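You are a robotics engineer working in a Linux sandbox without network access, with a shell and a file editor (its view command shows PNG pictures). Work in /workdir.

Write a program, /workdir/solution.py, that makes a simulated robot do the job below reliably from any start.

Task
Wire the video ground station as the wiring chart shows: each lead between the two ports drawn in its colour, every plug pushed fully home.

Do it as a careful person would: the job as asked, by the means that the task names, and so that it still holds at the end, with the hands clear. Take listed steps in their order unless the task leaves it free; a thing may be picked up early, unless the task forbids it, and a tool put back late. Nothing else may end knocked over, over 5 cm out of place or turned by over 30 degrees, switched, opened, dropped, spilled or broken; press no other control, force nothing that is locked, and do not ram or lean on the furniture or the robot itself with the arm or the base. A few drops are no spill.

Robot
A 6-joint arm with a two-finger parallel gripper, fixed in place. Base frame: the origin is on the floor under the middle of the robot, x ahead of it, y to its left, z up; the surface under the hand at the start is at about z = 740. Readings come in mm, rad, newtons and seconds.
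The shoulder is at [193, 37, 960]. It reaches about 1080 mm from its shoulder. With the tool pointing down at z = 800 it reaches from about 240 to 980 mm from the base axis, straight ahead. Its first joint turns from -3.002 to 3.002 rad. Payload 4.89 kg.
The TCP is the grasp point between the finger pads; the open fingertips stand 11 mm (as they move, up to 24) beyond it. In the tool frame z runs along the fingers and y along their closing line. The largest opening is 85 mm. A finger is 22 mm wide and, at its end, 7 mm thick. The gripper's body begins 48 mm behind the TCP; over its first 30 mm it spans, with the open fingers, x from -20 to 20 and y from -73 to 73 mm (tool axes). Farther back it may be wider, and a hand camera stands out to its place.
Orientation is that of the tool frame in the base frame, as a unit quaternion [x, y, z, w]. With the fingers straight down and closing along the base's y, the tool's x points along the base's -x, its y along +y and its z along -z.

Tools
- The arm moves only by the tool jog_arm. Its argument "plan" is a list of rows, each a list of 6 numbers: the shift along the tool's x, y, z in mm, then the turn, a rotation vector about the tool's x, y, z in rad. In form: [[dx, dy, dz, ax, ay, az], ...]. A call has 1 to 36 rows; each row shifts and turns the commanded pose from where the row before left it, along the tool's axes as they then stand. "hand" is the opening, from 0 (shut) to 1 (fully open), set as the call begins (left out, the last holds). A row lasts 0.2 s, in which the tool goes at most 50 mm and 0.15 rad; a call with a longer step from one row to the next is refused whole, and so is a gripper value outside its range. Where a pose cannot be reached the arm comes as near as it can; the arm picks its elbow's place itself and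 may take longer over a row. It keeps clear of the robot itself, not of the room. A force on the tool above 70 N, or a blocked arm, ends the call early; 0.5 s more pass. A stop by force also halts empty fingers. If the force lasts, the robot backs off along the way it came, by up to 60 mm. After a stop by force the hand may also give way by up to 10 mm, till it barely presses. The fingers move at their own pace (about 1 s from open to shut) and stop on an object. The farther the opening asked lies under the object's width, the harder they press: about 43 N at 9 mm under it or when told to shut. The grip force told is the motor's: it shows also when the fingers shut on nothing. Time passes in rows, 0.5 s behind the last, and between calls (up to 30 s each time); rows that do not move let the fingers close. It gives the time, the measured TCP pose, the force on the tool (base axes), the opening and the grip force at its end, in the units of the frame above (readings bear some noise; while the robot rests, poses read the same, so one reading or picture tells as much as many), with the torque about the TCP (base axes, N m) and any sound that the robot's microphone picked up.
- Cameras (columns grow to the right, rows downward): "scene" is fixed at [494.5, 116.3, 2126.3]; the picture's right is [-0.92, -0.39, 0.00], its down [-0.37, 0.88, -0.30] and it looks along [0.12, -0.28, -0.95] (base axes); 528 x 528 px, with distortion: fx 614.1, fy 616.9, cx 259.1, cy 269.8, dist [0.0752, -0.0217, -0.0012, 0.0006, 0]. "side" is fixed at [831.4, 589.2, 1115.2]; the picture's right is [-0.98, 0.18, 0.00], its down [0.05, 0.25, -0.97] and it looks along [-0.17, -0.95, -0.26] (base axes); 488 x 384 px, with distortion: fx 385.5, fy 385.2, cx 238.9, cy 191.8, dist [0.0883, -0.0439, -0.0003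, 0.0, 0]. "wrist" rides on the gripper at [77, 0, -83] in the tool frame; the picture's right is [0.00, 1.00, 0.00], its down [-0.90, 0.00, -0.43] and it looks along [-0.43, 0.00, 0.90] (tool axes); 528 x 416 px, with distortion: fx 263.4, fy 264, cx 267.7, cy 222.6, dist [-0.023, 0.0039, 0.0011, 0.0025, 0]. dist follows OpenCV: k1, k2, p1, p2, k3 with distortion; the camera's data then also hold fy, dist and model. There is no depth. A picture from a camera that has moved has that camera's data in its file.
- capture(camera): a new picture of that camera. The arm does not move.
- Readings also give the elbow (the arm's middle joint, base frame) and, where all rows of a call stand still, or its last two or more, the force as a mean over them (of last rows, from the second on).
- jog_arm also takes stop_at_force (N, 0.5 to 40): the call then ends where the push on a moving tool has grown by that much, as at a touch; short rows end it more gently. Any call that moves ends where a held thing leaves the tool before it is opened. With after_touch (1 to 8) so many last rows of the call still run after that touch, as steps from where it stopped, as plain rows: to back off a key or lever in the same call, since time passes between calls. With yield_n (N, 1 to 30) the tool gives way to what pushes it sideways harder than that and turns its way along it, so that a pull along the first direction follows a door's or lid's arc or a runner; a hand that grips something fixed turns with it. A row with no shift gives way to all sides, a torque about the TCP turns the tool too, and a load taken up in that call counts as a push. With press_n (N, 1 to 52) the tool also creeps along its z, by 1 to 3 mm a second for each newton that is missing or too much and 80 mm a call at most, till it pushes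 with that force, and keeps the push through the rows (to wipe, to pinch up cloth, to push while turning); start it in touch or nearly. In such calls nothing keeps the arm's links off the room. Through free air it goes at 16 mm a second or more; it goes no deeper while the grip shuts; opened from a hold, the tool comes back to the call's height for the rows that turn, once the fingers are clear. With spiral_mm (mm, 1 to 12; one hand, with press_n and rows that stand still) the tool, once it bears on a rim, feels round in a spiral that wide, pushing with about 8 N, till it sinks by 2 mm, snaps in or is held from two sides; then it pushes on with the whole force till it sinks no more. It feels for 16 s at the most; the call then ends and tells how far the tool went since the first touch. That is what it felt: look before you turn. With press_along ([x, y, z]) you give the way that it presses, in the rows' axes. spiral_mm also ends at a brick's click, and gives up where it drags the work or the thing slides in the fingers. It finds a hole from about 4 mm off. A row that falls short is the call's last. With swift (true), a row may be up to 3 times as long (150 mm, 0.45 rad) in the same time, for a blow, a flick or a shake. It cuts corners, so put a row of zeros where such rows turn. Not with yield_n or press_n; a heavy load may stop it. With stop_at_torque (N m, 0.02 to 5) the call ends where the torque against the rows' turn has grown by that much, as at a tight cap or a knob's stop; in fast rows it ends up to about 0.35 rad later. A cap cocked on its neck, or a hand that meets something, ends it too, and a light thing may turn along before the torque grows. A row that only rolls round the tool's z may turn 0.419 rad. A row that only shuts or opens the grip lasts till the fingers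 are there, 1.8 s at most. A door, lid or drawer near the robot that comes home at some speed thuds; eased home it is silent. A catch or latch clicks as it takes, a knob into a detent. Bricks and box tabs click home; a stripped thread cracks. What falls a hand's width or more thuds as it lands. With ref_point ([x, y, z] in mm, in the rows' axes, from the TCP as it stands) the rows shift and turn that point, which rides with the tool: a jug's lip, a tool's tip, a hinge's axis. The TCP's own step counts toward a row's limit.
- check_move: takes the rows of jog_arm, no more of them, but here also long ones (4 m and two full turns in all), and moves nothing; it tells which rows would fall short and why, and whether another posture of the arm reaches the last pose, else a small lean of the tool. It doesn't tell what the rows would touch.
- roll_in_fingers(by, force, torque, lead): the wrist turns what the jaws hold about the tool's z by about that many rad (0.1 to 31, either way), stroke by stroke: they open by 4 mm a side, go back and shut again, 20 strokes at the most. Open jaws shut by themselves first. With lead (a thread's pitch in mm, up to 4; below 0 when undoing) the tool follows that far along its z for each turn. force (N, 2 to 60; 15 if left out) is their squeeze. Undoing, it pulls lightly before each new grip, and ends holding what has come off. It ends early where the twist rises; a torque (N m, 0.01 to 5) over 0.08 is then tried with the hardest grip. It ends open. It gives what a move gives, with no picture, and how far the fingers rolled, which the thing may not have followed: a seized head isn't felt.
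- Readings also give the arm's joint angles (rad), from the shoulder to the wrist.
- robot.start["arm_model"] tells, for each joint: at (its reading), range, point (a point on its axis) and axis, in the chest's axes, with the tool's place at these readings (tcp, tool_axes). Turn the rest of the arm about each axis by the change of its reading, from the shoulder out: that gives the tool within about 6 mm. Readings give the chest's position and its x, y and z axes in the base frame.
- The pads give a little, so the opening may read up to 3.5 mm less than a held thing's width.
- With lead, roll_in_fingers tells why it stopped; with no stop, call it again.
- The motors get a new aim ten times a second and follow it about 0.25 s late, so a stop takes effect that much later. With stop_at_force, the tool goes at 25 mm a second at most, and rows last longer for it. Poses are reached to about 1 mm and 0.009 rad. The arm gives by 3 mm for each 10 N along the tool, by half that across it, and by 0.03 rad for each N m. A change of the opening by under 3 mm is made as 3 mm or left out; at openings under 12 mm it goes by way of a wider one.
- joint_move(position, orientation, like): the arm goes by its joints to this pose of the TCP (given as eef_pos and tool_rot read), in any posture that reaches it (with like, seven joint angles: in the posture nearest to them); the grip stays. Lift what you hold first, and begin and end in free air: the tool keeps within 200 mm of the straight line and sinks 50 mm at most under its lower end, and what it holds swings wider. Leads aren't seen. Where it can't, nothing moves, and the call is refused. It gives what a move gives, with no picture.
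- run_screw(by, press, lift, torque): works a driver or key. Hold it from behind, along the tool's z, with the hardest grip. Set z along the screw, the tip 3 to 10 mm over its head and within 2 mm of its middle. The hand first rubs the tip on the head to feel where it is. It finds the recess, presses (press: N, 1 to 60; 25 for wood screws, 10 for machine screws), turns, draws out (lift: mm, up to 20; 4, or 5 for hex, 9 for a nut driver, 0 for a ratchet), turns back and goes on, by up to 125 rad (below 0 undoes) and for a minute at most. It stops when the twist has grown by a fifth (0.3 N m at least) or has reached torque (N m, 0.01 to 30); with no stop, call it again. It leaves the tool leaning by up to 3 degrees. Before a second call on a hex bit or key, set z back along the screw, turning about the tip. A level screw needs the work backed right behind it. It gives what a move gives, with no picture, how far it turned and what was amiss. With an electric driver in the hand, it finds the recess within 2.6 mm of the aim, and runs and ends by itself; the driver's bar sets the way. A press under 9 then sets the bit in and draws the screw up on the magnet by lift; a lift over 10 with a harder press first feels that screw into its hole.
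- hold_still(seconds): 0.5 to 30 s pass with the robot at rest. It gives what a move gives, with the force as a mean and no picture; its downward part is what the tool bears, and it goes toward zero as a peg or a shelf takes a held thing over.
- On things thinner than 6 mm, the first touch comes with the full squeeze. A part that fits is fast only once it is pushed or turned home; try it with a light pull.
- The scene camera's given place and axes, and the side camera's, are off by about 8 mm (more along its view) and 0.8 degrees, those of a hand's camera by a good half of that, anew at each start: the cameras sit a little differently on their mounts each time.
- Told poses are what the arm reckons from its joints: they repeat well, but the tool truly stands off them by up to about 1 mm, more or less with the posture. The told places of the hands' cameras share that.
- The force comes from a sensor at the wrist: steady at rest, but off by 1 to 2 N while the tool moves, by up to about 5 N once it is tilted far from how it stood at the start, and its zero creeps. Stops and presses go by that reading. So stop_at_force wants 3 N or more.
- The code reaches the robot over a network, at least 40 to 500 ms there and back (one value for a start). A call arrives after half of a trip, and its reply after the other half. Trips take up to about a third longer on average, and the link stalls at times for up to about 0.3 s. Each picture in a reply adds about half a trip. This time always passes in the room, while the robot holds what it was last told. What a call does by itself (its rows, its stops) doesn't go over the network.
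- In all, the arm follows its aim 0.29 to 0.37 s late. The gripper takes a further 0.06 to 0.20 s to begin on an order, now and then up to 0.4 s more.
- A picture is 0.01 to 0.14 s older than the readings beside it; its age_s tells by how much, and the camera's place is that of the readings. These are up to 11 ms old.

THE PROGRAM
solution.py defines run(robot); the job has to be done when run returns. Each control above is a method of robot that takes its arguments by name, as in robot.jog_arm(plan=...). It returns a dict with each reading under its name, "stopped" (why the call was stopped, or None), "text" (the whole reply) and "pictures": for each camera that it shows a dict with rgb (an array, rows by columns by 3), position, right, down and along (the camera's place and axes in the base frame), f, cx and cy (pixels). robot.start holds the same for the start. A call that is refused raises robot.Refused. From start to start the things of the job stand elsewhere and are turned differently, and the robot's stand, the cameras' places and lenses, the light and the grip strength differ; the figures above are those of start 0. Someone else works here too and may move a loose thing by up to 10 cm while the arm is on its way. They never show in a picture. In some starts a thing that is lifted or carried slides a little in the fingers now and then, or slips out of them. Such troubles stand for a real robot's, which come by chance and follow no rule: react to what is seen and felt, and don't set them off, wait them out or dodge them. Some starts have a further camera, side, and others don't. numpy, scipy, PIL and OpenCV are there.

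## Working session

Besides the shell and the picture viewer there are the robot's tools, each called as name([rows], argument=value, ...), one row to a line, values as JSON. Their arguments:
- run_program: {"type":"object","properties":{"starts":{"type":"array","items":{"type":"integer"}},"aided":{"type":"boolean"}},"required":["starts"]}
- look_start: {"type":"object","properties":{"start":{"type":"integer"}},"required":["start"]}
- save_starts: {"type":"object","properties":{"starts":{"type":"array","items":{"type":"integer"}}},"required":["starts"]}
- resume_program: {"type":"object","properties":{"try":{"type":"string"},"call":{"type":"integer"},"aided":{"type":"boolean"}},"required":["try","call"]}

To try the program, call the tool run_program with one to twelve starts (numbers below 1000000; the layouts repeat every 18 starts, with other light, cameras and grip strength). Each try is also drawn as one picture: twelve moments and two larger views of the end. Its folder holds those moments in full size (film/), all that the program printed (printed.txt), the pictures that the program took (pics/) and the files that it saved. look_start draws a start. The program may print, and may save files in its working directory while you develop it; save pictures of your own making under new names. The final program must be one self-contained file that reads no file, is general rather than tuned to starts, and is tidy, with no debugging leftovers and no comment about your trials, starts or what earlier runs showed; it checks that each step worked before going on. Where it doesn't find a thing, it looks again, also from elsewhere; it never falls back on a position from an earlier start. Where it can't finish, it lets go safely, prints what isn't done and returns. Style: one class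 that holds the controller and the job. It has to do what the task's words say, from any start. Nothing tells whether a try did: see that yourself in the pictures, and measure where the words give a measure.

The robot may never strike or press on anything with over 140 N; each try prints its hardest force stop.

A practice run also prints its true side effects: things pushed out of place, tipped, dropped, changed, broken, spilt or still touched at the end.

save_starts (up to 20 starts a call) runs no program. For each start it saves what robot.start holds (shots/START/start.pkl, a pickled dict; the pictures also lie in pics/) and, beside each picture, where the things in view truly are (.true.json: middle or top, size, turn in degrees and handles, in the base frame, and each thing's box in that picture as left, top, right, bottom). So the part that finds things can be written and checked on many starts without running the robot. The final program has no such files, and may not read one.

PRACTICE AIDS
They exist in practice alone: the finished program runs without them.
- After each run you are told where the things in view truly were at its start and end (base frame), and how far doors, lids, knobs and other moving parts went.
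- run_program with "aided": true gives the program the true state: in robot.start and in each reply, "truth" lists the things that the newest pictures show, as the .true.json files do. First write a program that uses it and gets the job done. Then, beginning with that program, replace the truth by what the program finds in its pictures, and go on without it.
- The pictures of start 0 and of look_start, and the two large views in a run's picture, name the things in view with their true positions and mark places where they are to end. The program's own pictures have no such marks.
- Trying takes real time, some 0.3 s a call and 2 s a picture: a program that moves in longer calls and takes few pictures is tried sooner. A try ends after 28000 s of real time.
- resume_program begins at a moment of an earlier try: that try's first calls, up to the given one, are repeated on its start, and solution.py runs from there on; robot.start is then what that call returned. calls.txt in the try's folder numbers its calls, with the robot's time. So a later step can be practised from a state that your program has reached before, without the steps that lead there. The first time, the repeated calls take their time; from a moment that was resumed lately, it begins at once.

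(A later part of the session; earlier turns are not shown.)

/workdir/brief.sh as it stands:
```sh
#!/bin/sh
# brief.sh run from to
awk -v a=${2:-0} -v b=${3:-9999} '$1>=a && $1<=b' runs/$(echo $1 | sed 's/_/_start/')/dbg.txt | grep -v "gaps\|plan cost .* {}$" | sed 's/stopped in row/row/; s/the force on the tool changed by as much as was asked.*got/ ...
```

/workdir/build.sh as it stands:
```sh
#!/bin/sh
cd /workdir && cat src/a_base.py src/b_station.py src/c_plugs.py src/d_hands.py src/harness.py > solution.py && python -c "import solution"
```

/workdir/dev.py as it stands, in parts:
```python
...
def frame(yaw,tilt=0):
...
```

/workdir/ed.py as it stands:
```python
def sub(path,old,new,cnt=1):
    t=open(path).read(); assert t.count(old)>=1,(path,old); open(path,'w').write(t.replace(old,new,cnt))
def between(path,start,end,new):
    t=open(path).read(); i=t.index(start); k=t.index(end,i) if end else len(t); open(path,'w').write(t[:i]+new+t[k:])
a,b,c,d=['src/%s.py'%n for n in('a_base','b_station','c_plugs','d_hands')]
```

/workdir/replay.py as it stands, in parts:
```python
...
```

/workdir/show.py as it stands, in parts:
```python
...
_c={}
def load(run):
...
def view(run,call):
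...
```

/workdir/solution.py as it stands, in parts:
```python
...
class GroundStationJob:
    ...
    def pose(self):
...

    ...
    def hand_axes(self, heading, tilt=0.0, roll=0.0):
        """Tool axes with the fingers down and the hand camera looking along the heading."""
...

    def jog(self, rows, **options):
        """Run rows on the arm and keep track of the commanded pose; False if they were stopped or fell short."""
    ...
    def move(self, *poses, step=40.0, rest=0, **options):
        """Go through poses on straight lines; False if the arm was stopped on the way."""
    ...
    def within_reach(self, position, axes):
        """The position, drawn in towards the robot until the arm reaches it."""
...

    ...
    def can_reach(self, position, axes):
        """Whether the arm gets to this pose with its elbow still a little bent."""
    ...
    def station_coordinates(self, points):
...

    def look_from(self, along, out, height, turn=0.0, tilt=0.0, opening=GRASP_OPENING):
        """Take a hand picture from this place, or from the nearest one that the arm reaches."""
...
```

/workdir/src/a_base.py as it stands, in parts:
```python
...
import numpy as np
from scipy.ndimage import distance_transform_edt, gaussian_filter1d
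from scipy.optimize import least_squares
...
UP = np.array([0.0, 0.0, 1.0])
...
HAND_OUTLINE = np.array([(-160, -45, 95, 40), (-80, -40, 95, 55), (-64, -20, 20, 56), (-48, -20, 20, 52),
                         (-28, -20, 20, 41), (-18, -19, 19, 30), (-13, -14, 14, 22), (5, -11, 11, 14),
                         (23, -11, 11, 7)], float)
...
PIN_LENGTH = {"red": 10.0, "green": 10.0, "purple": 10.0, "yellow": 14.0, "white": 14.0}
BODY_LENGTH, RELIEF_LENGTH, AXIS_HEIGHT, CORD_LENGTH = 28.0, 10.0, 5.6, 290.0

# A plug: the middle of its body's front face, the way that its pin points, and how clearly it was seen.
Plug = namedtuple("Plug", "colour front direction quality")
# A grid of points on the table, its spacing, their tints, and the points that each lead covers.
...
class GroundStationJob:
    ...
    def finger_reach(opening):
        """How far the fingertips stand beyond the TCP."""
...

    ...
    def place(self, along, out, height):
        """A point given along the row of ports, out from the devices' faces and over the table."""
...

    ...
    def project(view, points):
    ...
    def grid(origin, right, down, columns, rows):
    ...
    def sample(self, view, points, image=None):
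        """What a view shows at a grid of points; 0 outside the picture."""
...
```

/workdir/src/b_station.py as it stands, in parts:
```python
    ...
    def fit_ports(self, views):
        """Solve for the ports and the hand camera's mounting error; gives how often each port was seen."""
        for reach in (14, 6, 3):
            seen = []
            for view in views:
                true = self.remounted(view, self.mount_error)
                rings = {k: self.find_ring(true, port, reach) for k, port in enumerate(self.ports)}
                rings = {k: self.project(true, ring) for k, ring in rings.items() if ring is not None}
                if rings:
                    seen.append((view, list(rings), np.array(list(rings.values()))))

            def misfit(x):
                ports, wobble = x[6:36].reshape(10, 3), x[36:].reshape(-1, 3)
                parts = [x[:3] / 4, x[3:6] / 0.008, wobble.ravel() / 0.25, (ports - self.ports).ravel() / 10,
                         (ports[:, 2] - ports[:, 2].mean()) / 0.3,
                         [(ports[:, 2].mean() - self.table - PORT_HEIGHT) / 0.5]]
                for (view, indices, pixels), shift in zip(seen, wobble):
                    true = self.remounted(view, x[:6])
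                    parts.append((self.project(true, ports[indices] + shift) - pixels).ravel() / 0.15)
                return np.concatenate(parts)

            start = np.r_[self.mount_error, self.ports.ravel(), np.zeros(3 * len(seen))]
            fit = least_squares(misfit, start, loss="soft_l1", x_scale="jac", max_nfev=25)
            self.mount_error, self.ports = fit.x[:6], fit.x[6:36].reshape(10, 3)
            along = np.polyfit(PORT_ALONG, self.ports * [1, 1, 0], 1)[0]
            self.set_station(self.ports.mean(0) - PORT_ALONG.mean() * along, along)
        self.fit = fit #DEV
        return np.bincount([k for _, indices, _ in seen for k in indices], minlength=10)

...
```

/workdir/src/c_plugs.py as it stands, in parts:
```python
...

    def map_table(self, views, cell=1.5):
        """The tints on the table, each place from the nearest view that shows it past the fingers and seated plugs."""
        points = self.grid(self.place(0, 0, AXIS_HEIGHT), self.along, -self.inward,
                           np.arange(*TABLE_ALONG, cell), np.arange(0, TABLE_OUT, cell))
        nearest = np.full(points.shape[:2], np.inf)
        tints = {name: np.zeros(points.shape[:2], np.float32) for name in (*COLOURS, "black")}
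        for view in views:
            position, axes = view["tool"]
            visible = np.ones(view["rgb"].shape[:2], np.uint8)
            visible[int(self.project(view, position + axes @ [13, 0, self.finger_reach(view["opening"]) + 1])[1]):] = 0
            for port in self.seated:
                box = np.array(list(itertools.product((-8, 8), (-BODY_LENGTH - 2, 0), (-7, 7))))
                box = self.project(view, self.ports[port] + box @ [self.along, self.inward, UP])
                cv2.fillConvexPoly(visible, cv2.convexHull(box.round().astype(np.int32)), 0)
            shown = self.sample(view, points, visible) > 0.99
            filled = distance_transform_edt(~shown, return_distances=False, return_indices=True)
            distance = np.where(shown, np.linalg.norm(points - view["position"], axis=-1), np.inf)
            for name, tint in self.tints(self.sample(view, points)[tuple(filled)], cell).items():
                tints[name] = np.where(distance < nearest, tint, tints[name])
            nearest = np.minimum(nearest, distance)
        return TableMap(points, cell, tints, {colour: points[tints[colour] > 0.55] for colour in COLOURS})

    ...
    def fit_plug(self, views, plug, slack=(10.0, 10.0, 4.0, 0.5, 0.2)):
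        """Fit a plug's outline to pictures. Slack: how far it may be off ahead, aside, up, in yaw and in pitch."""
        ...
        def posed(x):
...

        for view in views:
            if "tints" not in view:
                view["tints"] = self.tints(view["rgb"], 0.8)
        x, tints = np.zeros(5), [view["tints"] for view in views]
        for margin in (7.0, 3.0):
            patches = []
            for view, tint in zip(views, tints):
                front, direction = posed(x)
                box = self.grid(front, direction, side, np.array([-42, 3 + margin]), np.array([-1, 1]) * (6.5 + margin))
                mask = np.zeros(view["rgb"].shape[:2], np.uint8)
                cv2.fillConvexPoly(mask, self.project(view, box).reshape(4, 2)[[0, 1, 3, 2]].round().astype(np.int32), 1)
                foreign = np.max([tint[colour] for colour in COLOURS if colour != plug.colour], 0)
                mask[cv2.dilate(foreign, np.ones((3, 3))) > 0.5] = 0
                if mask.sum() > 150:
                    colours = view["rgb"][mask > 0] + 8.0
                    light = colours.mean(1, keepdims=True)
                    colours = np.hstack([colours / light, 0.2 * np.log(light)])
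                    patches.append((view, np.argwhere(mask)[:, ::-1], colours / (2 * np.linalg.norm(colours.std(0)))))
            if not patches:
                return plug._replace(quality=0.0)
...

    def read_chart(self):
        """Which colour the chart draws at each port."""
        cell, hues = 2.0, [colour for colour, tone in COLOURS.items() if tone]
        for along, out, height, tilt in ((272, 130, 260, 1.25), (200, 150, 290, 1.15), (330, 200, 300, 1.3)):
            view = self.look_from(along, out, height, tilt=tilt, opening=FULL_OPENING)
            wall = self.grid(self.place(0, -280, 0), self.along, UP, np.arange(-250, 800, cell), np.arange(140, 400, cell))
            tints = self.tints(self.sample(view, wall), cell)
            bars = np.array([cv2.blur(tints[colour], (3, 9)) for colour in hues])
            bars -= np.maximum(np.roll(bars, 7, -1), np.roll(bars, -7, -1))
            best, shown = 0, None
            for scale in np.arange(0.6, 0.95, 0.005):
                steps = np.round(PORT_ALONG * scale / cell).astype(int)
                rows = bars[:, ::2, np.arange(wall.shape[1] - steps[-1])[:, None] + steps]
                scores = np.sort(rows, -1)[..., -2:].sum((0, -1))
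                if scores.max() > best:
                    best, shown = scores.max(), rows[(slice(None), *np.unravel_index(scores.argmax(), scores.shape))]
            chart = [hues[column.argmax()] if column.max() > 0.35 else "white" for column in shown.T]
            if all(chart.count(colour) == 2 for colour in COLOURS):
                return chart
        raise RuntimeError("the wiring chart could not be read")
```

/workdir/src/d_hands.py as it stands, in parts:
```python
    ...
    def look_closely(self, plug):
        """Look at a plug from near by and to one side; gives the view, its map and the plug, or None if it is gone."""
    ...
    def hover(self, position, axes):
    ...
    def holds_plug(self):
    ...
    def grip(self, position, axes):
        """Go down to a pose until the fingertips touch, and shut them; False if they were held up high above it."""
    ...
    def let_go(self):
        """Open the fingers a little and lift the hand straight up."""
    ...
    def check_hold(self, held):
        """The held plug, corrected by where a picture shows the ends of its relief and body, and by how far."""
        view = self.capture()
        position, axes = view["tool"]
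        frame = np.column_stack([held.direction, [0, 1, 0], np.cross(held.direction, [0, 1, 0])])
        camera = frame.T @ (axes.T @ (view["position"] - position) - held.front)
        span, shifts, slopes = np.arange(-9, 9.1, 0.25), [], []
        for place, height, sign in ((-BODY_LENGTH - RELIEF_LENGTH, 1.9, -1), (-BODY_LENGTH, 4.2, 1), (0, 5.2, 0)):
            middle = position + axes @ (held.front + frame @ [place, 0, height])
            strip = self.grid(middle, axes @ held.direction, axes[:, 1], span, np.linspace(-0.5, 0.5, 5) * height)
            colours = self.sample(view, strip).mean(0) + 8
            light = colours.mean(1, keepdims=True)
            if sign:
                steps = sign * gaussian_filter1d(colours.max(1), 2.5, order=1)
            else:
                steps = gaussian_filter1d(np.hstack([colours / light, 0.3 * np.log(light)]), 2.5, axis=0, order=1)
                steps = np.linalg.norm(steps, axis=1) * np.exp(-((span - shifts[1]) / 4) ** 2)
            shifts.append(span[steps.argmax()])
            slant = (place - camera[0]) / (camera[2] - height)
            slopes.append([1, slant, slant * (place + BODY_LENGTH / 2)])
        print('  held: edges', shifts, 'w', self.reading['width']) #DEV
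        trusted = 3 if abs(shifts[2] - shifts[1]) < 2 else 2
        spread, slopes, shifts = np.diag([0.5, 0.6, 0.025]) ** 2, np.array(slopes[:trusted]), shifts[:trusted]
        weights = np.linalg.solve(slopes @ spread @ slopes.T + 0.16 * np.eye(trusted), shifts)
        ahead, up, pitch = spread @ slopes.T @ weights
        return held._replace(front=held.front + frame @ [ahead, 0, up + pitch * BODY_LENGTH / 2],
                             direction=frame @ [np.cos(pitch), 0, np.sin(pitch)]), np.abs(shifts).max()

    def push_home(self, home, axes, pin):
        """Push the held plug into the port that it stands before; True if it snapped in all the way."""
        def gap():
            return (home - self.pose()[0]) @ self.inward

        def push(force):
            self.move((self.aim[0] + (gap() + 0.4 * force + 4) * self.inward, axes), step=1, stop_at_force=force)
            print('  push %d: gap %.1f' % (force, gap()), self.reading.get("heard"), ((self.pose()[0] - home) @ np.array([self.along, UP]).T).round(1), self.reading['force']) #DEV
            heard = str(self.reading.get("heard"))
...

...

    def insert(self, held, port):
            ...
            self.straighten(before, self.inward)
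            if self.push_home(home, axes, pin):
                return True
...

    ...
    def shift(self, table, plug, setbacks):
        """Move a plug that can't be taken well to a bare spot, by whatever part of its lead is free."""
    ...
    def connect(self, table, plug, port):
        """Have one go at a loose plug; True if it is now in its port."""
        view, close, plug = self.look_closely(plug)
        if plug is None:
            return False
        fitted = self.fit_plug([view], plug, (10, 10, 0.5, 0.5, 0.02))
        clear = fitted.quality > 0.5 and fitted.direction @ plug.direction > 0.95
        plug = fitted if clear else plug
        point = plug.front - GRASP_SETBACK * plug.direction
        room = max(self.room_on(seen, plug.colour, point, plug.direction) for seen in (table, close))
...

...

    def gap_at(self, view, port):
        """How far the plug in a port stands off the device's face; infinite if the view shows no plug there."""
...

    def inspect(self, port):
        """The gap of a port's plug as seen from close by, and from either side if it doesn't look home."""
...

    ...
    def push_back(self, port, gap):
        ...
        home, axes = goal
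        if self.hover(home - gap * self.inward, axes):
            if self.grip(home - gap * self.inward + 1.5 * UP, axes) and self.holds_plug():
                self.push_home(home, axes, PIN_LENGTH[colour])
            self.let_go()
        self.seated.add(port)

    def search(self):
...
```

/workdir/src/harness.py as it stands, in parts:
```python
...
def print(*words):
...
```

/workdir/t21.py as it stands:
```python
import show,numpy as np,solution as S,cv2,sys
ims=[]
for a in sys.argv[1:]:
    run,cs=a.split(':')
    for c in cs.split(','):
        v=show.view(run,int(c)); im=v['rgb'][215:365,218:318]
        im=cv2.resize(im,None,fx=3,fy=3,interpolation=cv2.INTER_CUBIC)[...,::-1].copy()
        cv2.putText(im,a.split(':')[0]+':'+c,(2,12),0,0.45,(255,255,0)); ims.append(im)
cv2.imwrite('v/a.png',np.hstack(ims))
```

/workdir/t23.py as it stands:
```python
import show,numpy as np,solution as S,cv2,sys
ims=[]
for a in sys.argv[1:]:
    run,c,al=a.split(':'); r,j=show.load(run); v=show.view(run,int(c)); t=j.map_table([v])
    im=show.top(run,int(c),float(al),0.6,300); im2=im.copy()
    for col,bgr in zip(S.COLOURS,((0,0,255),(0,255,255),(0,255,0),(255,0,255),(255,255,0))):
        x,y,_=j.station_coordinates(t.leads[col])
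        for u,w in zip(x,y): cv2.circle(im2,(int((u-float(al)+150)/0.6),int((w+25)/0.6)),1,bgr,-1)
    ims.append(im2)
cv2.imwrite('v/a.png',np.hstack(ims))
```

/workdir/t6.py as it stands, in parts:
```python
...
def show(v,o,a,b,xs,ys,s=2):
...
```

```bash
cd /workdir && grep -h HOOK runs/012_start*/dbg.txt | grep -v drop | cut -c6- | sort | awk '{print}' | cut -c1-60 | paste - - | column -t -s$'\t'; echo; ./brief.sh 012_48 | grep -A22 "half in" | tail -26 | cut -c1-120; echo; ./brief.sh 012_56 | grep -A4 "half in" | cut -c1-120; grep gaps runs/012_start56/dbg.txt | sed -n '7,12p'; ./brief.sh 012_56 | tail -12
```

```text
 112 held: edges [(-0.25), (-0.5), (-0.25)] w 12.9
 118 HOOK snap at 15 gap 1.7 grip 36.8 pin 14.0
--
 189 HOOK half in: gap 8.5 None
 202 UNSEATED 2 9.634123241864529
 205 down: short -1.5 [0.3, -0.1, 0.2] [-0.1 -0. -1.5]
 219 UNSEATED 2 9.865974110500364
 223 down: short -1.5 [0.3, 0.3, 0.2] [-0.4 -0.4 -1.5]
 237 UNSEATED 2 9.646995525705874
 241 down: short -1.6 [0.3, 0.2, 0.4] [-0.4 -0.3 -1.6]
 255 UNSEATED 2 9.07928608273479
 259 down: short -2.0 [0.4, -0.2, 0.2] [-0.6 0.1 -2. ]
 273 UNSEATED 2 8.945329331131434
 277 down: short -2.2 [0.0, -0.1, 0.5] [-0.3 -0.2 -2.2]
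 291 UNSEATED 2 8.12848828084925
 295 down: short -2.1 [-0.1, -0.3, 0.3] [-1.2 -0.6 -2.1]
 308 ASTRAY [-3.4 -1.9 -1.4]
 309 UNSEATED 2 9.53373606931408
 313 down: short -1.1 [-0.1, -0.8, 1.0] [-0.3 0.3 -1.1]
 327 UNSEATED 2 8.465831925408668
 331 down: short -1.2 [-0.3, -0.2, 0.0] [ 0.1 -0.1 -1.2]
 345 UNSEATED 2 8.815754754409292
 349 down: short -1.9 [0.2, -0.1, 0.7] [-0.2 0.1 -1.9]
 363 UNSEATED 2 9.134920135184354
 366 down: short -1.9 [0.3, -0.5, 0.5] [-0.1 0.4 -1.9]
 380 UNSEATED 2 9.084445014911122

 40 HOOK half in: gap 7.3 None
 53 UNSEATED 6 inf
 57 plan cost 0.44 {5: (384, 120, 10, 0.34)}
 57 purple try 6 112s [371. 15.] 0 q 0.99
 59 close: q 1.00 room 18.0 -3
--
 193 HOOK half in: gap 8.6 None
 200 yellow try 7 453s [466. 107.] -50 q 0.92
 202 close: q 1.00 room 47.8 -3
 204 seen [465.6 104. 4.8] yaw -46 heights [-0.8 -0.7] q 1.00
 207 down: short -0.8 [-0.2, 0.2, 1.0] [ 0. 0. -0.8]
 155   gaps 1:1.3/1.0 3:0.9/1.0 6:1.6/1.0
 179   gaps 1:1.4/1.0 2:0.1/1.0 3:0.9/1.0 6:1.8/1.0
 200   gaps 1:1.5/1.0 2:0.3/1.0 3:0.8/1.0 5:1.9/0.9 6:2.0/1.0
 221   gaps 1:1.3/1.0 2:0.5/1.0 3:0.8/1.0 5:1.3/0.9 6:1.7/1.0
 244   gaps 1:1.0/1.0 2:0.2/1.0 3:0.7/1.0 5:1.3/0.9 6:1.6/1.0 8:-0.5/1.0
 262   gaps 1:1.2/1.0 2:0.4/1.0 3:0.8/1.0 5:2.3/0.9 6:1.6/1.0 8:-0.3/1.0
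 473 red try 0 1091s [-69. 14.] 20 q 0.89
 479 red try 0 1105s [-67. 14.] 20 q 0.90
 485 red try 0 1118s [-69. 14.] 20 q 0.89
 491 red try 0 1132s [-69. 14.] 20 q 0.90
 497 red try 0 1146s [-67. 15.] 20 q 0.90
 503 red try 0 1160s [-69. 14.] 20 q 0.91
 509 red try 0 1175s [-69. 15.] 20 q 0.89
 515 red try 0 1188s [-67. 15.] 20 q 0.91
 521 red try 0 1203s [-67. 15.] 20 q 0.91
 527 red try 0 1218s [-69. 14.] 20 q 0.91
 529 Not plugged in: battery OUT
 529 !1225sbash: column: command not found
```

```bash
cd /workdir && grep -h "HOOK" runs/012_start*/dbg.txt | grep -v drop | cut -c13- | awk '{print $1,$2,$3,"pin",$NF}' | sort | uniq -c; grep -h "HOOK snap" runs/012_start*/dbg.txt | awk '{print $9}' | sort | uniq -c | tr '\n' ' '; python t21.py 012_48:201,219 2>/dev/null; python - <<'E' 2>/dev/null
import show,cv2,numpy as np
ims=[]
for run,c,al in (('012_48',198,125),('012_48',202,125),('012_51',800,125),('012_56',200,293),('012_56',479,0),('012_56',475,0)):
    r,j=show.load(run); v=show.view(run,c)
    p=j.project(v,j.place(al,20,25)).astype(int); x,y=np.clip(p[0]-70,0,528-140),np.clip(p[1]-60,0,416-120)
    im=cv2.resize(v['rgb'][y:y+120,x:x+140],None,fx=3.5,fy=3.5,interpolation=cv2.INTER_CUBIC)[...,::-1].copy()
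    cv2.putText(im,'%s:%d'%(run,c),(2,12),0,0.5,(255,255,0)); ims.append(im)
cv2.imwrite('v/a.png',np.vstack([np.hstack(ims[:3]),np.hstack(ims[3:])]))
E
./brief.sh 012_56 280 345 | cut -c1-110
```

```text
      8 half in: gap pin None
      1 no snap to pin 21
      5 snap at 15 pin 10.0
      3 snap at 15 pin 14.0
     12 snap at 18 pin 10.0
      5 snap at 18 pin 14.0
      1 22.8       1 24.5       2 24.6       1 24.7       1 24.8       2 24.9       2 25.0       1 36.6       1 36.8       1 36.9       1 37.3       1 38.4       1 38.7       2 38.8       1 38.9       1 39.1       1 39.3       1 41.6       2 41.7       1 42.2  281 HOOK no snap to 21
 282 push 9: gap 2.8 None [-0.2 -0.7] [-0.3, 0.6, 1.7]
 283 push 24: gap -0.2 snap [-0.2 -0.5] [-1.1, 1.3, 2.7]
 290 green try 4 670s [254. 57.] -20 q 0.96
 292 close: q 1.00 room 27.7 -3
 294 seen [253.3 57. 4.8] yaw -20 heights [-0.8 -0.3] q 1.00
 297 down: short -0.9 [-1.2, 0.8, 5.9] [-0.1 -0.6 -0.9]
 298 width 12.8 [-20.5 0.2 18. ] [-1. -0. 0.004]
 300 HOOK drop
 303 held: edges [(-6.5), (-6.0), (-5.75)] w 0.0
 311 red try 0 714s [-69. 14.] 20 q 0.89
 317 white try 9 728s [494. 80.] 20 q 0.95
 319 close: q 0.60 room 29.8 -3
 321 seen [493. 79.8 5.3] yaw 20 heights [-0.3 -0.1] q 0.65
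 323 down: short -1.1 [-0.9, 0.6, 3.5] [-0.5 0.5 -1.1]
 324 width 12.8 [-21.8 0. 17.8] [-1. 0. 0.002]
 327 held: edges [(0.75), (0.5), (3.25)] w 12.8
 334 HOOK snap at 18 gap -0.8 grip 38.9 pin 14.0
 341 green try 4 786s [254. 47.] -20 q 0.96
 343 close: q 1.00 room 30.9 -3
 345 seen [253.5 46.9 4.3] yaw -20 heights [-1.3 -1.1] q 1.00
```

View /workdir/v/a.png

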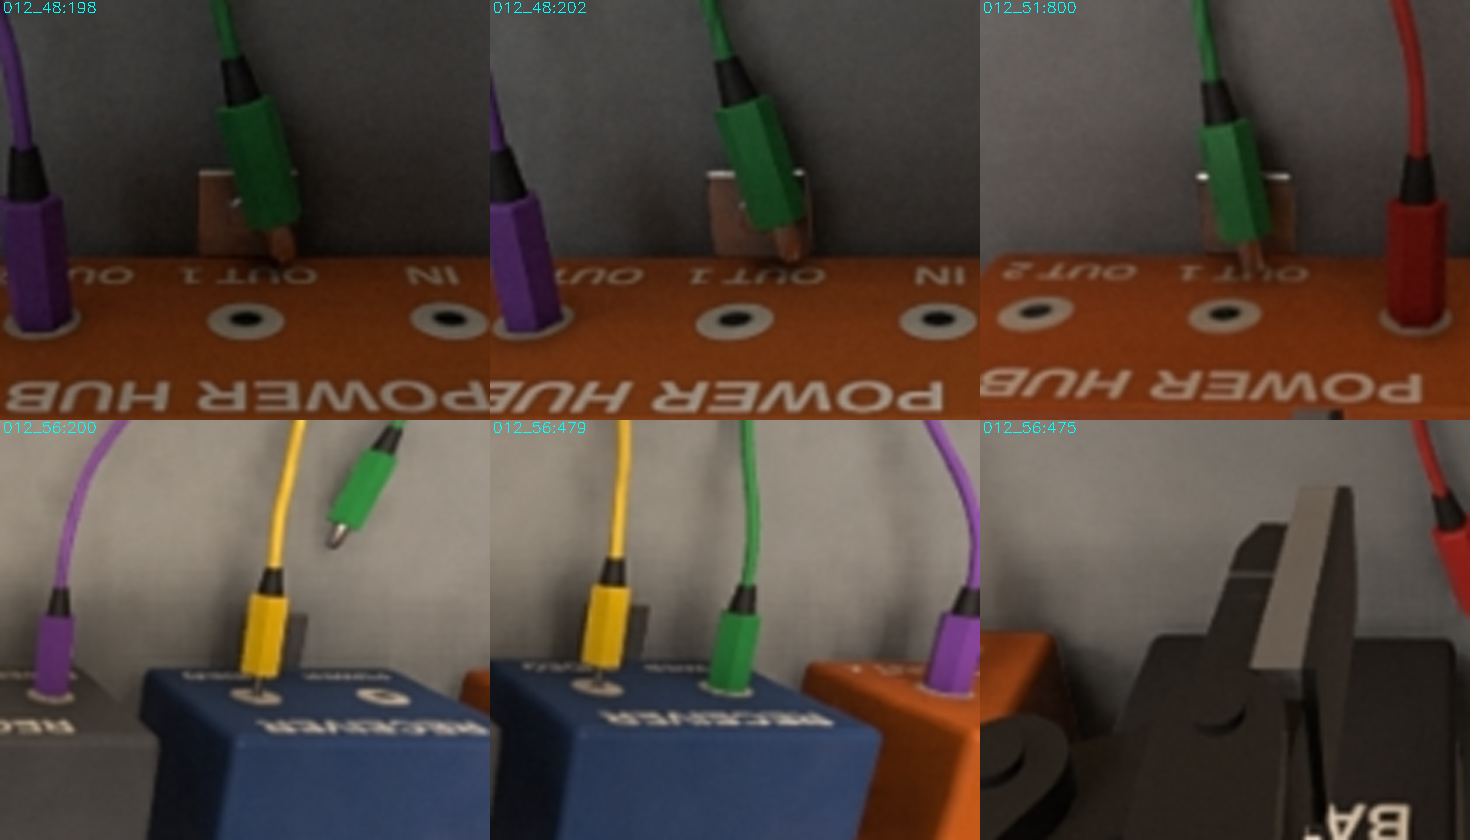

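```bash
cd /workdir && python - <<'E'
from ed import *
sub(c,'''    def read_chart(self):''','''    def plug_edges(self, view, front, direction, span):
        """How clearly a view shows the relief's end and the body's rear and front, for each shift along a plug."""
        side = np.cross(UP, direction) / np.hypot(*direction[:2])
        edges = []
        for (place, height), sign in zip(PLUG_EDGES, (-1, 1, 0)):
            middle = front + place * direction + height * np.cross(direction, side)
            strip = self.grid(middle, direction, side, span, np.linspace(-0.5, 0.5, 5) * height)
            colours = self.sample(view, strip).mean(0) + 8
            light = colours.mean(1, keepdims=True)
            if sign:
                edges.append(sign * gaussian_filter1d(colours.max(1), 2.5, order=1) / colours.max())
            else:
                steps = gaussian_filter1d(np.hstack([colours / light, 0.3 * np.log(light)]), 2.5, axis=0, order=1)
                edges.append(np.linalg.norm(steps, axis=1))
        return edges

    def gap_at(self, view, port):
        """How far the plug in a port stands off the device's face; infinite if the view shows no plug there."""
        span = np.arange(-18, 6.1, 0.25)
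        end, rear, _ = self.plug_edges(view, self.ports[port], self.inward, span)
        clearness = np.minimum(maximum_filter1d(end, 9), rear)
        gap = -span[clearness.argmax()]
        self.gaps = getattr(self, 'gaps', []) + ['%d:%.1f/%.3f' % (port, gap, clearness.max())] #DEV
        return gap if clearness.max() > 0.012 else np.inf

    def read_chart(self):''')
sub(a,'distance_transform_edt, gaussian_filter1d','distance_transform_edt, gaussian_filter1d, maximum_filter1d')
sub(a,'''10.0, 5.6, 290.0
''','''10.0, 5.6, 290.0
# The edges that a plug shows from above: how far ahead of the body's front each lies, and how far over the axis.
PLUG_EDGES = np.array([(-BODY_LENGTH - RELIEF_LENGTH, 1.9), (-BODY_LENGTH, 4.2), (0, 5.2)])
''')
between(d,'''    def gap_at(''','''    def inspect(''','')
between(d,'''        camera = frame.T @ (axes.T''','''        print('  held: edges''','''        span = np.arange(-9, 9.1, 0.25)
        end, rear, front = self.plug_edges(view, position + axes @ held.front, axes @ held.direction, span)
        front *= np.exp(-((span - span[rear.argmax()]) / 4) ** 2)
        shifts = span[np.argmax([end, rear, front], 1)]
        camera = frame.T @ (axes.T @ (view["position"] - position) - held.front)
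        places, heights = PLUG_EDGES.T
        slants = (places - camera[0]) / (camera[2] - heights)
        slopes = np.column_stack([np.ones(3), slants, slants * (places + BODY_LENGTH / 2)])
''')
sub(d,'np.array(slopes[:trusted])','slopes[:trusted]')
sub(c,'''            visible[int(self.project(view, position + axes @ [13, 0, self.finger_reach(view["opening"]) + 1])[1]):] = 0
            for port in self.seated:
                box = np.array(list(itertools.product((-8, 8), (-BODY_LENGTH - 2, 0), (-7, 7))))
                box = self.project(view, self.ports[port] + box @ [self.along, self.inward, UP])
                cv2.fillConvexPoly(visible, cv2.convexHull(box.round().astype(np.int32)), 0)
''','''            hand = np.array([(x, sign * (aside + view["opening"] / 2 + 2), depth + 1) for sign in (-1, 1)
                             for depth, back, forth, aside in HAND_OUTLINE[2:] for x in (back, forth + 2)])
            box = np.array(list(itertools.product((-8, 8), (-BODY_LENGTH - 2, 0), (-7, 7)))) @ [self.along, self.inward, UP]
            for corners in [position + hand @ axes.T] + [self.ports[port] + box for port in self.seated]:
                cv2.fillConvexPoly(visible, cv2.convexHull(self.project(view, corners).round().astype(np.int32)), 0)
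''')
E
./build.sh; cat > t24.py <<'E'
import show,numpy as np,solution as S,re,glob,sys,warnings
warnings.simplefilter('ignore')
rows=[]
for path in sorted(glob.glob('runs/%s_start*'%sys.argv[1])):
    run=path[5:].replace('start',''); r,j=show.load(run); out=[]
    for line in open(path+'/dbg.txt'):
        if 'gaps' in line:
            k=int(line.split()[0]); ports=sorted({int(x) for x in re.findall(r' (\d):',line)})
            if r.log[k-1][0]!='capture' or r.log[k-3][0]!='capture': continue
            vs=[show.view(run,k),show.view(run,k-2)]
            if min(v['position'][2] for v in vs)<j.table+300: continue
            for p in range(10):
                v=min(vs,key=lambda v:np.linalg.norm(v['position']-j.ports[p])); j.gaps=[]; j.gap_at(v,p)
                g,c=map(float,j.gaps[0][2:].split('/')); rows.append((p in ports,p,g,c,run,k))
    del show._c[run]
se=np.array([x[1:4] for x in rows if x[0]]); em=np.array([x[1:4] for x in rows if not x[0]])
print('seated gap pct',np.percentile(se[:,1],[0,1,10,50,90,99,100]),'clear',np.percentile(se[:,2],[0,1,10,50]))
print('empty clear',np.percentile(em[:,2],[50,90,99,100]))
print([x for x in rows if x[0] and (abs(x[2])>2 or x[3]<0.02)][:30])
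print([x for x in rows if not x[0] and x[3]>0.01][:40])
E
python t24.py 011
```

```text
seated gap pct [-0.8 -0.8 -0.2  0.5  1.   1.5  2. ] clear [0.023 0.026 0.034 0.045]
empty clear [0.001 0.006 0.009 0.016]
[]
[(False, 1, 13.2, 0.016, '011_29', 24), (False, 1, 13.2, 0.014, '011_29', 45), (False, 3, 2.8, 0.016, '011_33', 24)]
```

```bash
cd /workdir && python - <<'E'
from ed import *
sub(c,'''        for view in views:
            if "tints" not in view:
                view["tints"] = self.tints(view["rgb"], 0.8)
        x, tints = np.zeros(5), [view["tints"] for view in views]
''','''        x, tints = np.zeros(5), [self.tints_of(view) for view in views]
''')
sub(c,'''        front, direction = posed(x)
        body = self.grid(front, direction, side, np.arange(-25.0, -2), np.arange(-3.0, 4))
        share = min(self.sample(view, body, tint[plug.colour]).mean() for view, tint in zip(views, tints))
        return Plug(plug.colour, front, direction, share)
''','''        return Plug(plug.colour, *posed(x), min(self.colour_share(view, plug.colour, *posed(x)) for view in views))

    def colour_share(self, view, colour, front, direction):
        """How much of a plug's body has its colour in a view."""
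        body = self.grid(front, direction, np.cross(UP, direction), np.arange(-25.0, -2), np.arange(-3.0, 4))
        return self.sample(view, body, self.tints_of(view)[colour]).mean()
''')
sub(c,'''    def map_table(''','''    def tints_of(self, view):
        if "tints" not in view:
            view["tints"] = self.tints(view["rgb"], 0.8)
        return view["tints"]

    def map_table(''')
sub(c,'''        return gap if clearness.max() > 0.012 else np.inf
''','''        share = self.colour_share(view, self.chart[port], self.ports[port] - gap * self.inward, self.inward)
        self.gaps[-1] += '/%.2f' % share #DEV
        return gap if clearness.max() > 0.015 and share > 0.35 else np.inf
''')
sub(d,'''        if self.hover(home - gap * self.inward, axes):
            if self.grip(home - gap * self.inward + 1.5 * UP, axes) and self.holds_plug():
                self.push_home(home, axes, PIN_LENGTH[colour])
            self.let_go()
        self.seated.add(port)
''','''        if self.hover(home - gap * self.inward, axes):
            if self.grip(home - gap * self.inward + 1.5 * UP, axes) and self.holds_plug():
                self.push_home(home, axes)
                self.seated.add(port)
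            self.let_go()
''')
sub(d,'def push_home(self, home, axes, pin):','def push_home(self, home, axes):')
sub(d,'self.push_home(home, axes, pin)','self.push_home(home, axes)')
sub(d,'''        view, close, plug = self.look_closely(plug)
        if plug is None:
            return False
        fitted = self.fit_plug([view], plug, (10, 10, 0.5, 0.5, 0.02))
        clear = fitted.quality > 0.5 and fitted.direction @ plug.direction > 0.95
        plug = fitted if clear else plug
''','''        view, close, spotted = self.look_closely(plug)
        if spotted is None:
            print('  not seen closely') #DEV
            if self.setbacks[port]:
                self.shift(table, plug, self.setbacks[port])
            return False
        fitted = self.fit_plug([view], spotted, (10, 10, 0.5, 0.5, 0.02))
        clear = fitted.quality > 0.5 and fitted.direction @ spotted.direction > 0.95
        plug = fitted if clear else spotted
''')
sub('t24.py',"j.gaps=[]; j.gap_at(v,p)","j.gaps=[]; j.chart='red red green purple green yellow purple yellow white white'.split(); j.gap_at(v,p)")
sub('t24.py',"g,c=map(float,j.gaps[0][2:].split('/')); rows.append((p in ports,p,g,c,run,k))","g,c,sh=map(float,j.gaps[0][2:].split('/')); rows.append((p in ports,p,g,c,sh,run,k))")
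sub('t24.py',"x[3]<0.02)","x[3]<0.02 or x[4]<0.5)")
E
./build.sh; python t24.py 011; python t24.py 012 | cut -c1-1500; python t23.py 012_56:475:0 011_33:288:250 011_24:259:90 2>/dev/null
```

```text
seated gap pct [-0.8 -0.8 -0.2  0.5  1.   1.5  2. ] clear [0.023 0.026 0.034 0.045]
empty clear [0.001 0.006 0.009 0.016]
[]
[(False, 1, 13.2, 0.016, 0.0, '011_29', 24), (False, 1, 13.2, 0.014, 0.0, '011_29', 45), (False, 3, 2.8, 0.016, 0.0, '011_33', 24)]
seated gap pct [-1.5 -0.2  0.2  1.   2.  10.5 18. ] clear [0.      0.01056 0.037   0.045  ]
empty clear [0.001   0.006   0.00868 0.013  ]
[(True, 2, -0.2, 0.003, 0.0, '012_43', 56), (True, 9, 12.5, 0.003, 0.39, '012_43', 201), (True, 6, 18.0, -0.0, 0.0, '012_48', 56), (True, 2, -1.5, 0.008, 0.0, '012_51', 56), (True, 6, 18.0, -0.0, 0.0, '012_56', 57), (True, 6, 2.2, 0.034, 1.0, '012_56', 179), (True, 5, 10.2, 0.048, 1.0, '012_56', 200), (True, 5, 10.5, 0.028, 1.0, '012_56', 221), (True, 5, 10.2, 0.044, 1.0, '012_56', 244), (True, 5, 10.5, 0.024, 1.0, '012_56', 262), (True, 5, 10.2, 0.029, 1.0, '012_56', 290), (True, 5, 10.2, 0.039, 1.0, '012_56', 311), (True, 5, 10.0, 0.029, 1.0, '012_56', 317), (True, 5, 10.5, 0.038, 1.0, '012_56', 341), (True, 5, 10.2, 0.038, 1.0, '012_56', 365), (True, 5, 10.2, 0.038, 1.0, '012_56', 371), (True, 5, 10.2, 0.039, 1.0, '012_56', 377), (True, 5, 10.2, 0.04, 1.0, '012_56', 383), (True, 5, 9.8, 0.042, 1.0, '012_56', 389), (True, 5, 10.0, 0.036, 1.0, '012_56', 395), (True, 5, 10.2, 0.035, 1.0, '012_56', 401), (True, 5, 10.0, 0.044, 1.0, '012_56', 407), (True, 5, 9.8, 0.038, 1.0, '012_56', 413), (True, 5, 10.0, 0.043, 1.0, '012_56', 419), (True, 5, 9.8, 0.039, 1.0, '012_56', 425), (True, 5, 10.0, 0.037, 1.0, '012_56', 431), (True, 5, 10.0, 0.039, 1.0, '012_56', 437), (True, 5, 10.0, 0.042, 1.0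, '012_56', 443), (True, 5, 9.8, 0.037, 1.0, '012_56', 449), (True, 5, 10.2, 0.038, 1.0, '012_56', 455)]
[(False, 2, -0.0, 0.013, 0.0, '012_43', 99)]
```

View /workdir/v/a.png

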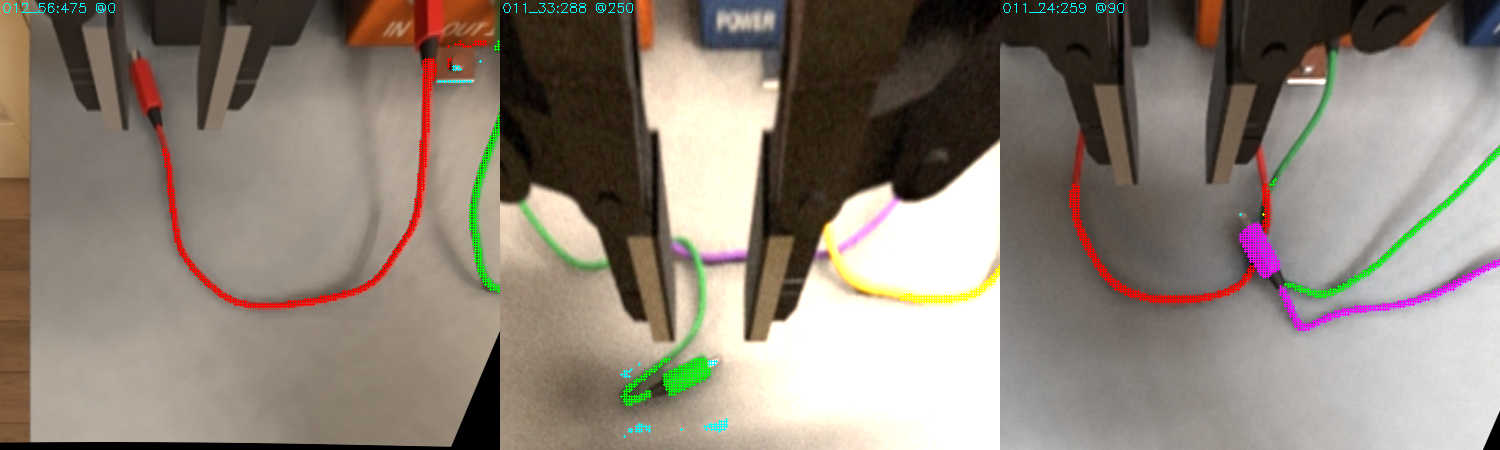

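```bash
cd /workdir && python - <<'E'
from ed import *
between(d,'''        side = np.cross(UP, plug.direction)
        side *=''','''        table = self.map_table([view])
        near''','''        side, axes = np.cross(UP, plug.direction), self.hand_axes(self.heading)
        side *= 70 * np.sign(side @ (0.3 * self.along - self.inward))
        above = plug.front - 25 * plug.direction + 35 * self.inward + 125 * UP
        position = self.within_reach(above + side if self.can_reach(above + side, axes) else above - side, axes)
        along, out, _ = self.station_coordinates(position)
        view = self.look_from(along, out, 130, tilt=np.clip(((plug.front - position) @ self.inward) / 180, 0, 0.5))
''')
E
cat > hook.py <<'E'


_J = GroundStationJob
_n = {'push': 0, 'hold': 0}
_push_home, _check_hold = _J.push_home, _J.check_hold


def push_home(self, home, axes):
    _n['push'] += 1
    gap = lambda: (home - self.pose()[0]) @ self.inward
    if _n['push'] in (1, 4, 7, 10, 13):
        self.move((self.aim[0] + (gap() + 5) * self.inward, axes), step=1, stop_at_force=8)
        print('  HOOK half in: gap %.1f' % gap(), self.reading.get('heard'))
        return True
    return _push_home(self, home, axes)


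def check_hold(self, held):
    _n['hold'] += 1
    if _n['hold'] in (3, 8, 11):
        print('  HOOK drop')
        self.jog(np.zeros((3, 6)), hand=0.4)
        self.jog(np.zeros((3, 6)), hand=0.0)
    return _check_hold(self, held)


_J.push_home, _J.check_hold = push_home, check_hold
E
./build.sh && cat hook.py >> solution.py && python -c "import solution"
```

```text
(no output)
```

run_program(starts=[66,69,74,42])

```text
start 66: the program ran to its end; ended at 930 s after 483 calls; force stops 0; side effects: none; picture: runs/013_start66/film.png
truly, at the start (base frame, mm): red lead middle [851.0, -51.0, 742.0]; red plug middle [945.0, -93.0, 746.0], turned -137.0 degrees; red plug middle [887.0, -148.0, 746.0], turned -137.0 degrees; green lead middle [749.0, -110.0, 742.0]; green plug middle [844.0, -151.0, 746.0], turned -136.0 degrees; green plug middle [786.0, -206.0, 746.0], turned -136.0 degrees; purple lead middle [572.0, -311.0, 742.0]; purple plug middle [674.0, -324.0, 746.0], turned -120.0 degrees; purple plug middle [634.0, -394.0, 746.0], turned -120.0 degrees; yellow lead middle [408.0, -335.0, 744.0]; yellow plug middle [520.0, -350.0, 746.0], turned -117.0 degrees; yellow plug middle [468.0, -412.0, 746.0], turned -116.0 degrees; white lead middle [366.0, -431.0, 743.0]; white plug middle [458.0, -468.0, 746.0], turned -137.0 degrees; white plug middle [411.0, -532.0, 746.0], turned -136.0 degrees
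truly, at the end (base frame, mm): red lead middle [812.0, -136.0, 758.0]; red plug middle [907.0, -172.0, 776.0], turned -135.0 degrees; red plug middle [849.0, -230.0, 776.0], turned -135.0 degrees; green lead middle [712.0, -237.0, 757.0]; green plug middle [819.0, -260.0, 776.0], turned -135.0 degrees; green plug middle [732.0, -346.0, 775.0], turned -133.0 degrees; purple lead middle [659.0, -302.0, 756.0]; purple plug middle [788.0, -291.0, 776.0], turned -135.0 degrees; purple plug middle [647.0, -431.0, 776.0], turned -135.0 degrees; yellow lead middle [609.0, -367.0, 763.0]; yellow plug middle [701.0, -381.0, 776.0], turned -135.0 degrees; yellow plug middle [619.0, -463.0, 776.0], turned -135.0 degrees; white lead middle [488.0, -459.0, 758.0]; white plug middle [588.0, -494.0, 776.0], turned -135.0 degrees; white plug middle [523.0, -559.0, 776.0], turned -135.0 degrees
All leads are plugged in as the chart shows.
!930s
cpu 56 try 17 shift by 3 spiral 1 STOP 5 UNSEATED 6 ASTRAY 3

start 69: the program ran to its end; ended at 1177 s after 630 calls; force stops 0; side effects: none; picture: runs/013_start69/film.png
truly, at the start (base frame, mm): red lead middle [821.0, -75.0, 742.0]; red plug middle [879.0, -161.0, 746.0], turned -169.0 degrees; red plug middle [800.0, -176.0, 746.0], turned -169.0 degrees; green lead middle [655.0, -236.0, 742.0]; green plug middle [758.0, -242.0, 746.0], turned -116.0 degrees; green plug middle [723.0, -314.0, 746.0], turned -116.0 degrees; purple lead middle [591.0, -266.0, 744.0]; purple plug middle [649.0, -353.0, 746.0], turned -168.0 degrees; purple plug middle [571.0, -367.0, 746.0], turned -169.0 degrees; yellow lead middle [440.0, -359.0, 742.0]; yellow plug middle [512.0, -436.0, 746.0], turned -159.0 degrees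; yellow plug middle [437.0, -464.0, 746.0], turned -159.0 degrees; white lead middle [342.0, -465.0, 742.0]; white plug middle [402.0, -552.0, 746.0], turned -168.0 degrees; white plug middle [323.0, -569.0, 746.0], turned -168.0 degrees
truly, at the end (base frame, mm): red lead middle [777.0, -170.0, 757.0]; red plug middle [872.0, -207.0, 776.0], turned -135.0 degrees; red plug middle [813.0, -265.0, 775.0], turned -133.0 degrees; green lead middle [672.0, -290.0, 758.0]; green plug middle [783.0, -295.0, 775.0], turned -133.0 degrees; green plug middle [697.0, -382.0, 776.0], turned -137.0 degrees; purple lead middle [624.0, -338.0, 757.0]; purple plug middle [753.0, -326.0, 776.0], turned -135.0 degrees; purple plug middle [612.0, -466.0, 776.0], turned -135.0 degrees; yellow lead middle [558.0, -390.0, 757.0]; yellow plug middle [666.0, -416.0, 776.0], turned -135.0 degrees; yellow plug middle [583.0, -499.0, 776.0], turned -135.0 degrees; white lead middle [453.0, -494.0, 758.0]; white plug middle [553.0, -529.0, 776.0], turned -135.0 degrees; white plug middle [488.0, -594.0, 776.0], turned -135.0 degrees
All leads are plugged in as the chart shows.
!1177s
cpu 69 try 18 shift by 3 spiral 4 STOP 8 UNSEATED 12 ASTRAY 9 relaxed 3

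start 74: the program ran to its end; ended at 1129 s after 609 calls; force stops 0; side effects: none; picture: runs/013_start74/film.png
truly, at the start (base frame, mm): red lead middle [954.0, -32.0, 742.0]; red plug middle [1019.0, -113.0, 746.0], turned -164.0 degrees; red plug middle [942.0, -135.0, 746.0], turned -164.0 degrees; green lead middle [735.0, -202.0, 742.0]; green plug middle [836.0, -222.0, 746.0], turned -124.0 degrees; green plug middle [792.0, -288.0, 746.0], turned -124.0 degrees; purple lead middle [640.0, -304.0, 742.0]; purple plug middle [738.0, -332.0, 746.0], turned -126.0 degrees; purple plug middle [691.0, -396.0, 746.0], turned -126.0 degrees; yellow lead middle [520.0, -338.0, 742.0]; yellow plug middle [623.0, -360.0, 746.0], turned -124.0 degrees; yellow plug middle [578.0, -426.0, 746.0], turned -124.0 degrees; white lead middle [466.0, -447.0, 742.0]; white plug middle [520.0, -538.0, 746.0], turned -172.0 degrees; white plug middle [440.0, -550.0, 746.0], turned -172.0 degrees
truly, at the end (base frame, mm): red lead middle [883.0, -135.0, 757.0]; red plug middle [978.0, -172.0, 776.0], turned -135.0 degrees; red plug middle [920.0, -229.0, 775.0], turned -135.0 degrees; green lead middle [781.0, -239.0, 757.0]; green plug middle [889.0, -260.0, 776.0], turned -135.0 degrees; green plug middle [803.0, -346.0, 776.0], turned -135.0 degrees; purple lead middle [730.0, -299.0, 758.0]; purple plug middle [859.0, -290.0, 775.0], turned -135.0 degrees; purple plug middle [718.0, -431.0, 775.0], turned -134.0 degrees; yellow lead middle [664.0, -355.0, 757.0]; yellow plug middle [772.0, -380.0, 776.0], turned -135.0 degrees; yellow plug middle [689.0, -463.0, 776.0], turned -135.0 degrees; white lead middle [535.0, -504.0, 767.0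]; white plug middle [523.0, -444.0, 749.0], turned -146.0 degrees; white plug middle [594.0, -558.0, 776.0], turned -135.0 degrees; landing pad middle [238.0, -775.0, 741.0], its own corners [[245.0, -545.0, 741.0], [10.0, -774.0, 741.0], [245.0, -1006.0, 741.0], [296.0, -801.0, 741.0]], 88% lying open
Not plugged in: recorder OUT
!1129s
cpu 106 try 40 shift by 5 STOP 6 UNSEATED 5 ASTRAY 4

start 42: the program ran to its end; ended at 917 s after 477 calls; force stops 0; side effects: none; picture: runs/013_start42/film.png
truly, at the start (base frame, mm): red lead middle [658.0, -45.0, 742.0]; red plug middle [751.0, -91.0, 746.0], turned -139.0 degrees; red plug middle [690.0, -143.0, 746.0], turned -139.0 degrees; green lead middle [554.0, -171.0, 743.0]; green plug middle [633.0, -196.0, 746.0], turned -109.0 degrees; green plug middle [608.0, -272.0, 746.0], turned -109.0 degrees; purple lead middle [463.0, -92.0, 738.0]; purple plug middle [536.0, -165.0, 746.0], turned -157.0 degrees; purple plug middle [462.0, -196.0, 746.0], turned -157.0 degrees; yellow lead middle [287.0, -381.0, 742.0]; yellow plug middle [392.0, -387.0, 746.0], turned -115.0 degrees; yellow plug middle [358.0, -459.0, 746.0], turned -115.0 degrees; white lead middle [148.0, -404.0, 739.0]; white plug middle [249.0, -433.0, 746.0], turned -129.0 degrees; white plug middle [199.0, -495.0, 746.0], turned -129.0 degrees; landing pad middle [26.0, -775.0, 741.0], its own corners [[32.0, -545.0, 741.0], [-202.0, -774.0, 741.0], [33.0, -1006.0, 741.0], [83.0, -801.0, 741.0]], 88% lying open
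truly, at the end (base frame, mm): red lead middle [671.0, -135.0, 758.0]; red plug middle [766.0, -172.0, 776.0], turned -135.0 degrees; red plug middle [708.0, -230.0, 776.0], turned -135.0 degrees; green lead middle [594.0, -223.0, 758.0]; green plug middle [677.0, -260.0, 776.0], turned -135.0 degrees; green plug middle [591.0, -346.0, 775.0], turned -135.0 degrees; purple lead middle [518.0, -300.0, 761.0]; purple plug middle [647.0, -290.0, 776.0], turned -135.0 degrees; purple plug middle [506.0, -431.0, 776.0], turned -135.0 degrees; yellow lead middle [452.0, -355.0, 757.0]; yellow plug middle [560.0, -380.0, 776.0], turned -135.0 degrees; yellow plug middle [477.0, -463.0, 776.0], turned -135.0 degrees; white lead middle [347.0, -459.0, 758.0]; white plug middle [447.0, -494.0, 776.0], turned -135.0 degrees; white plug middle [382.0, -558.0, 776.0], turned -135.0 degrees
All leads are plugged in as the chart shows.
!917s
cpu 62 try 18 shift by 1 spiral 1 STOP 8 UNSEATED 5 ASTRAY 4
```

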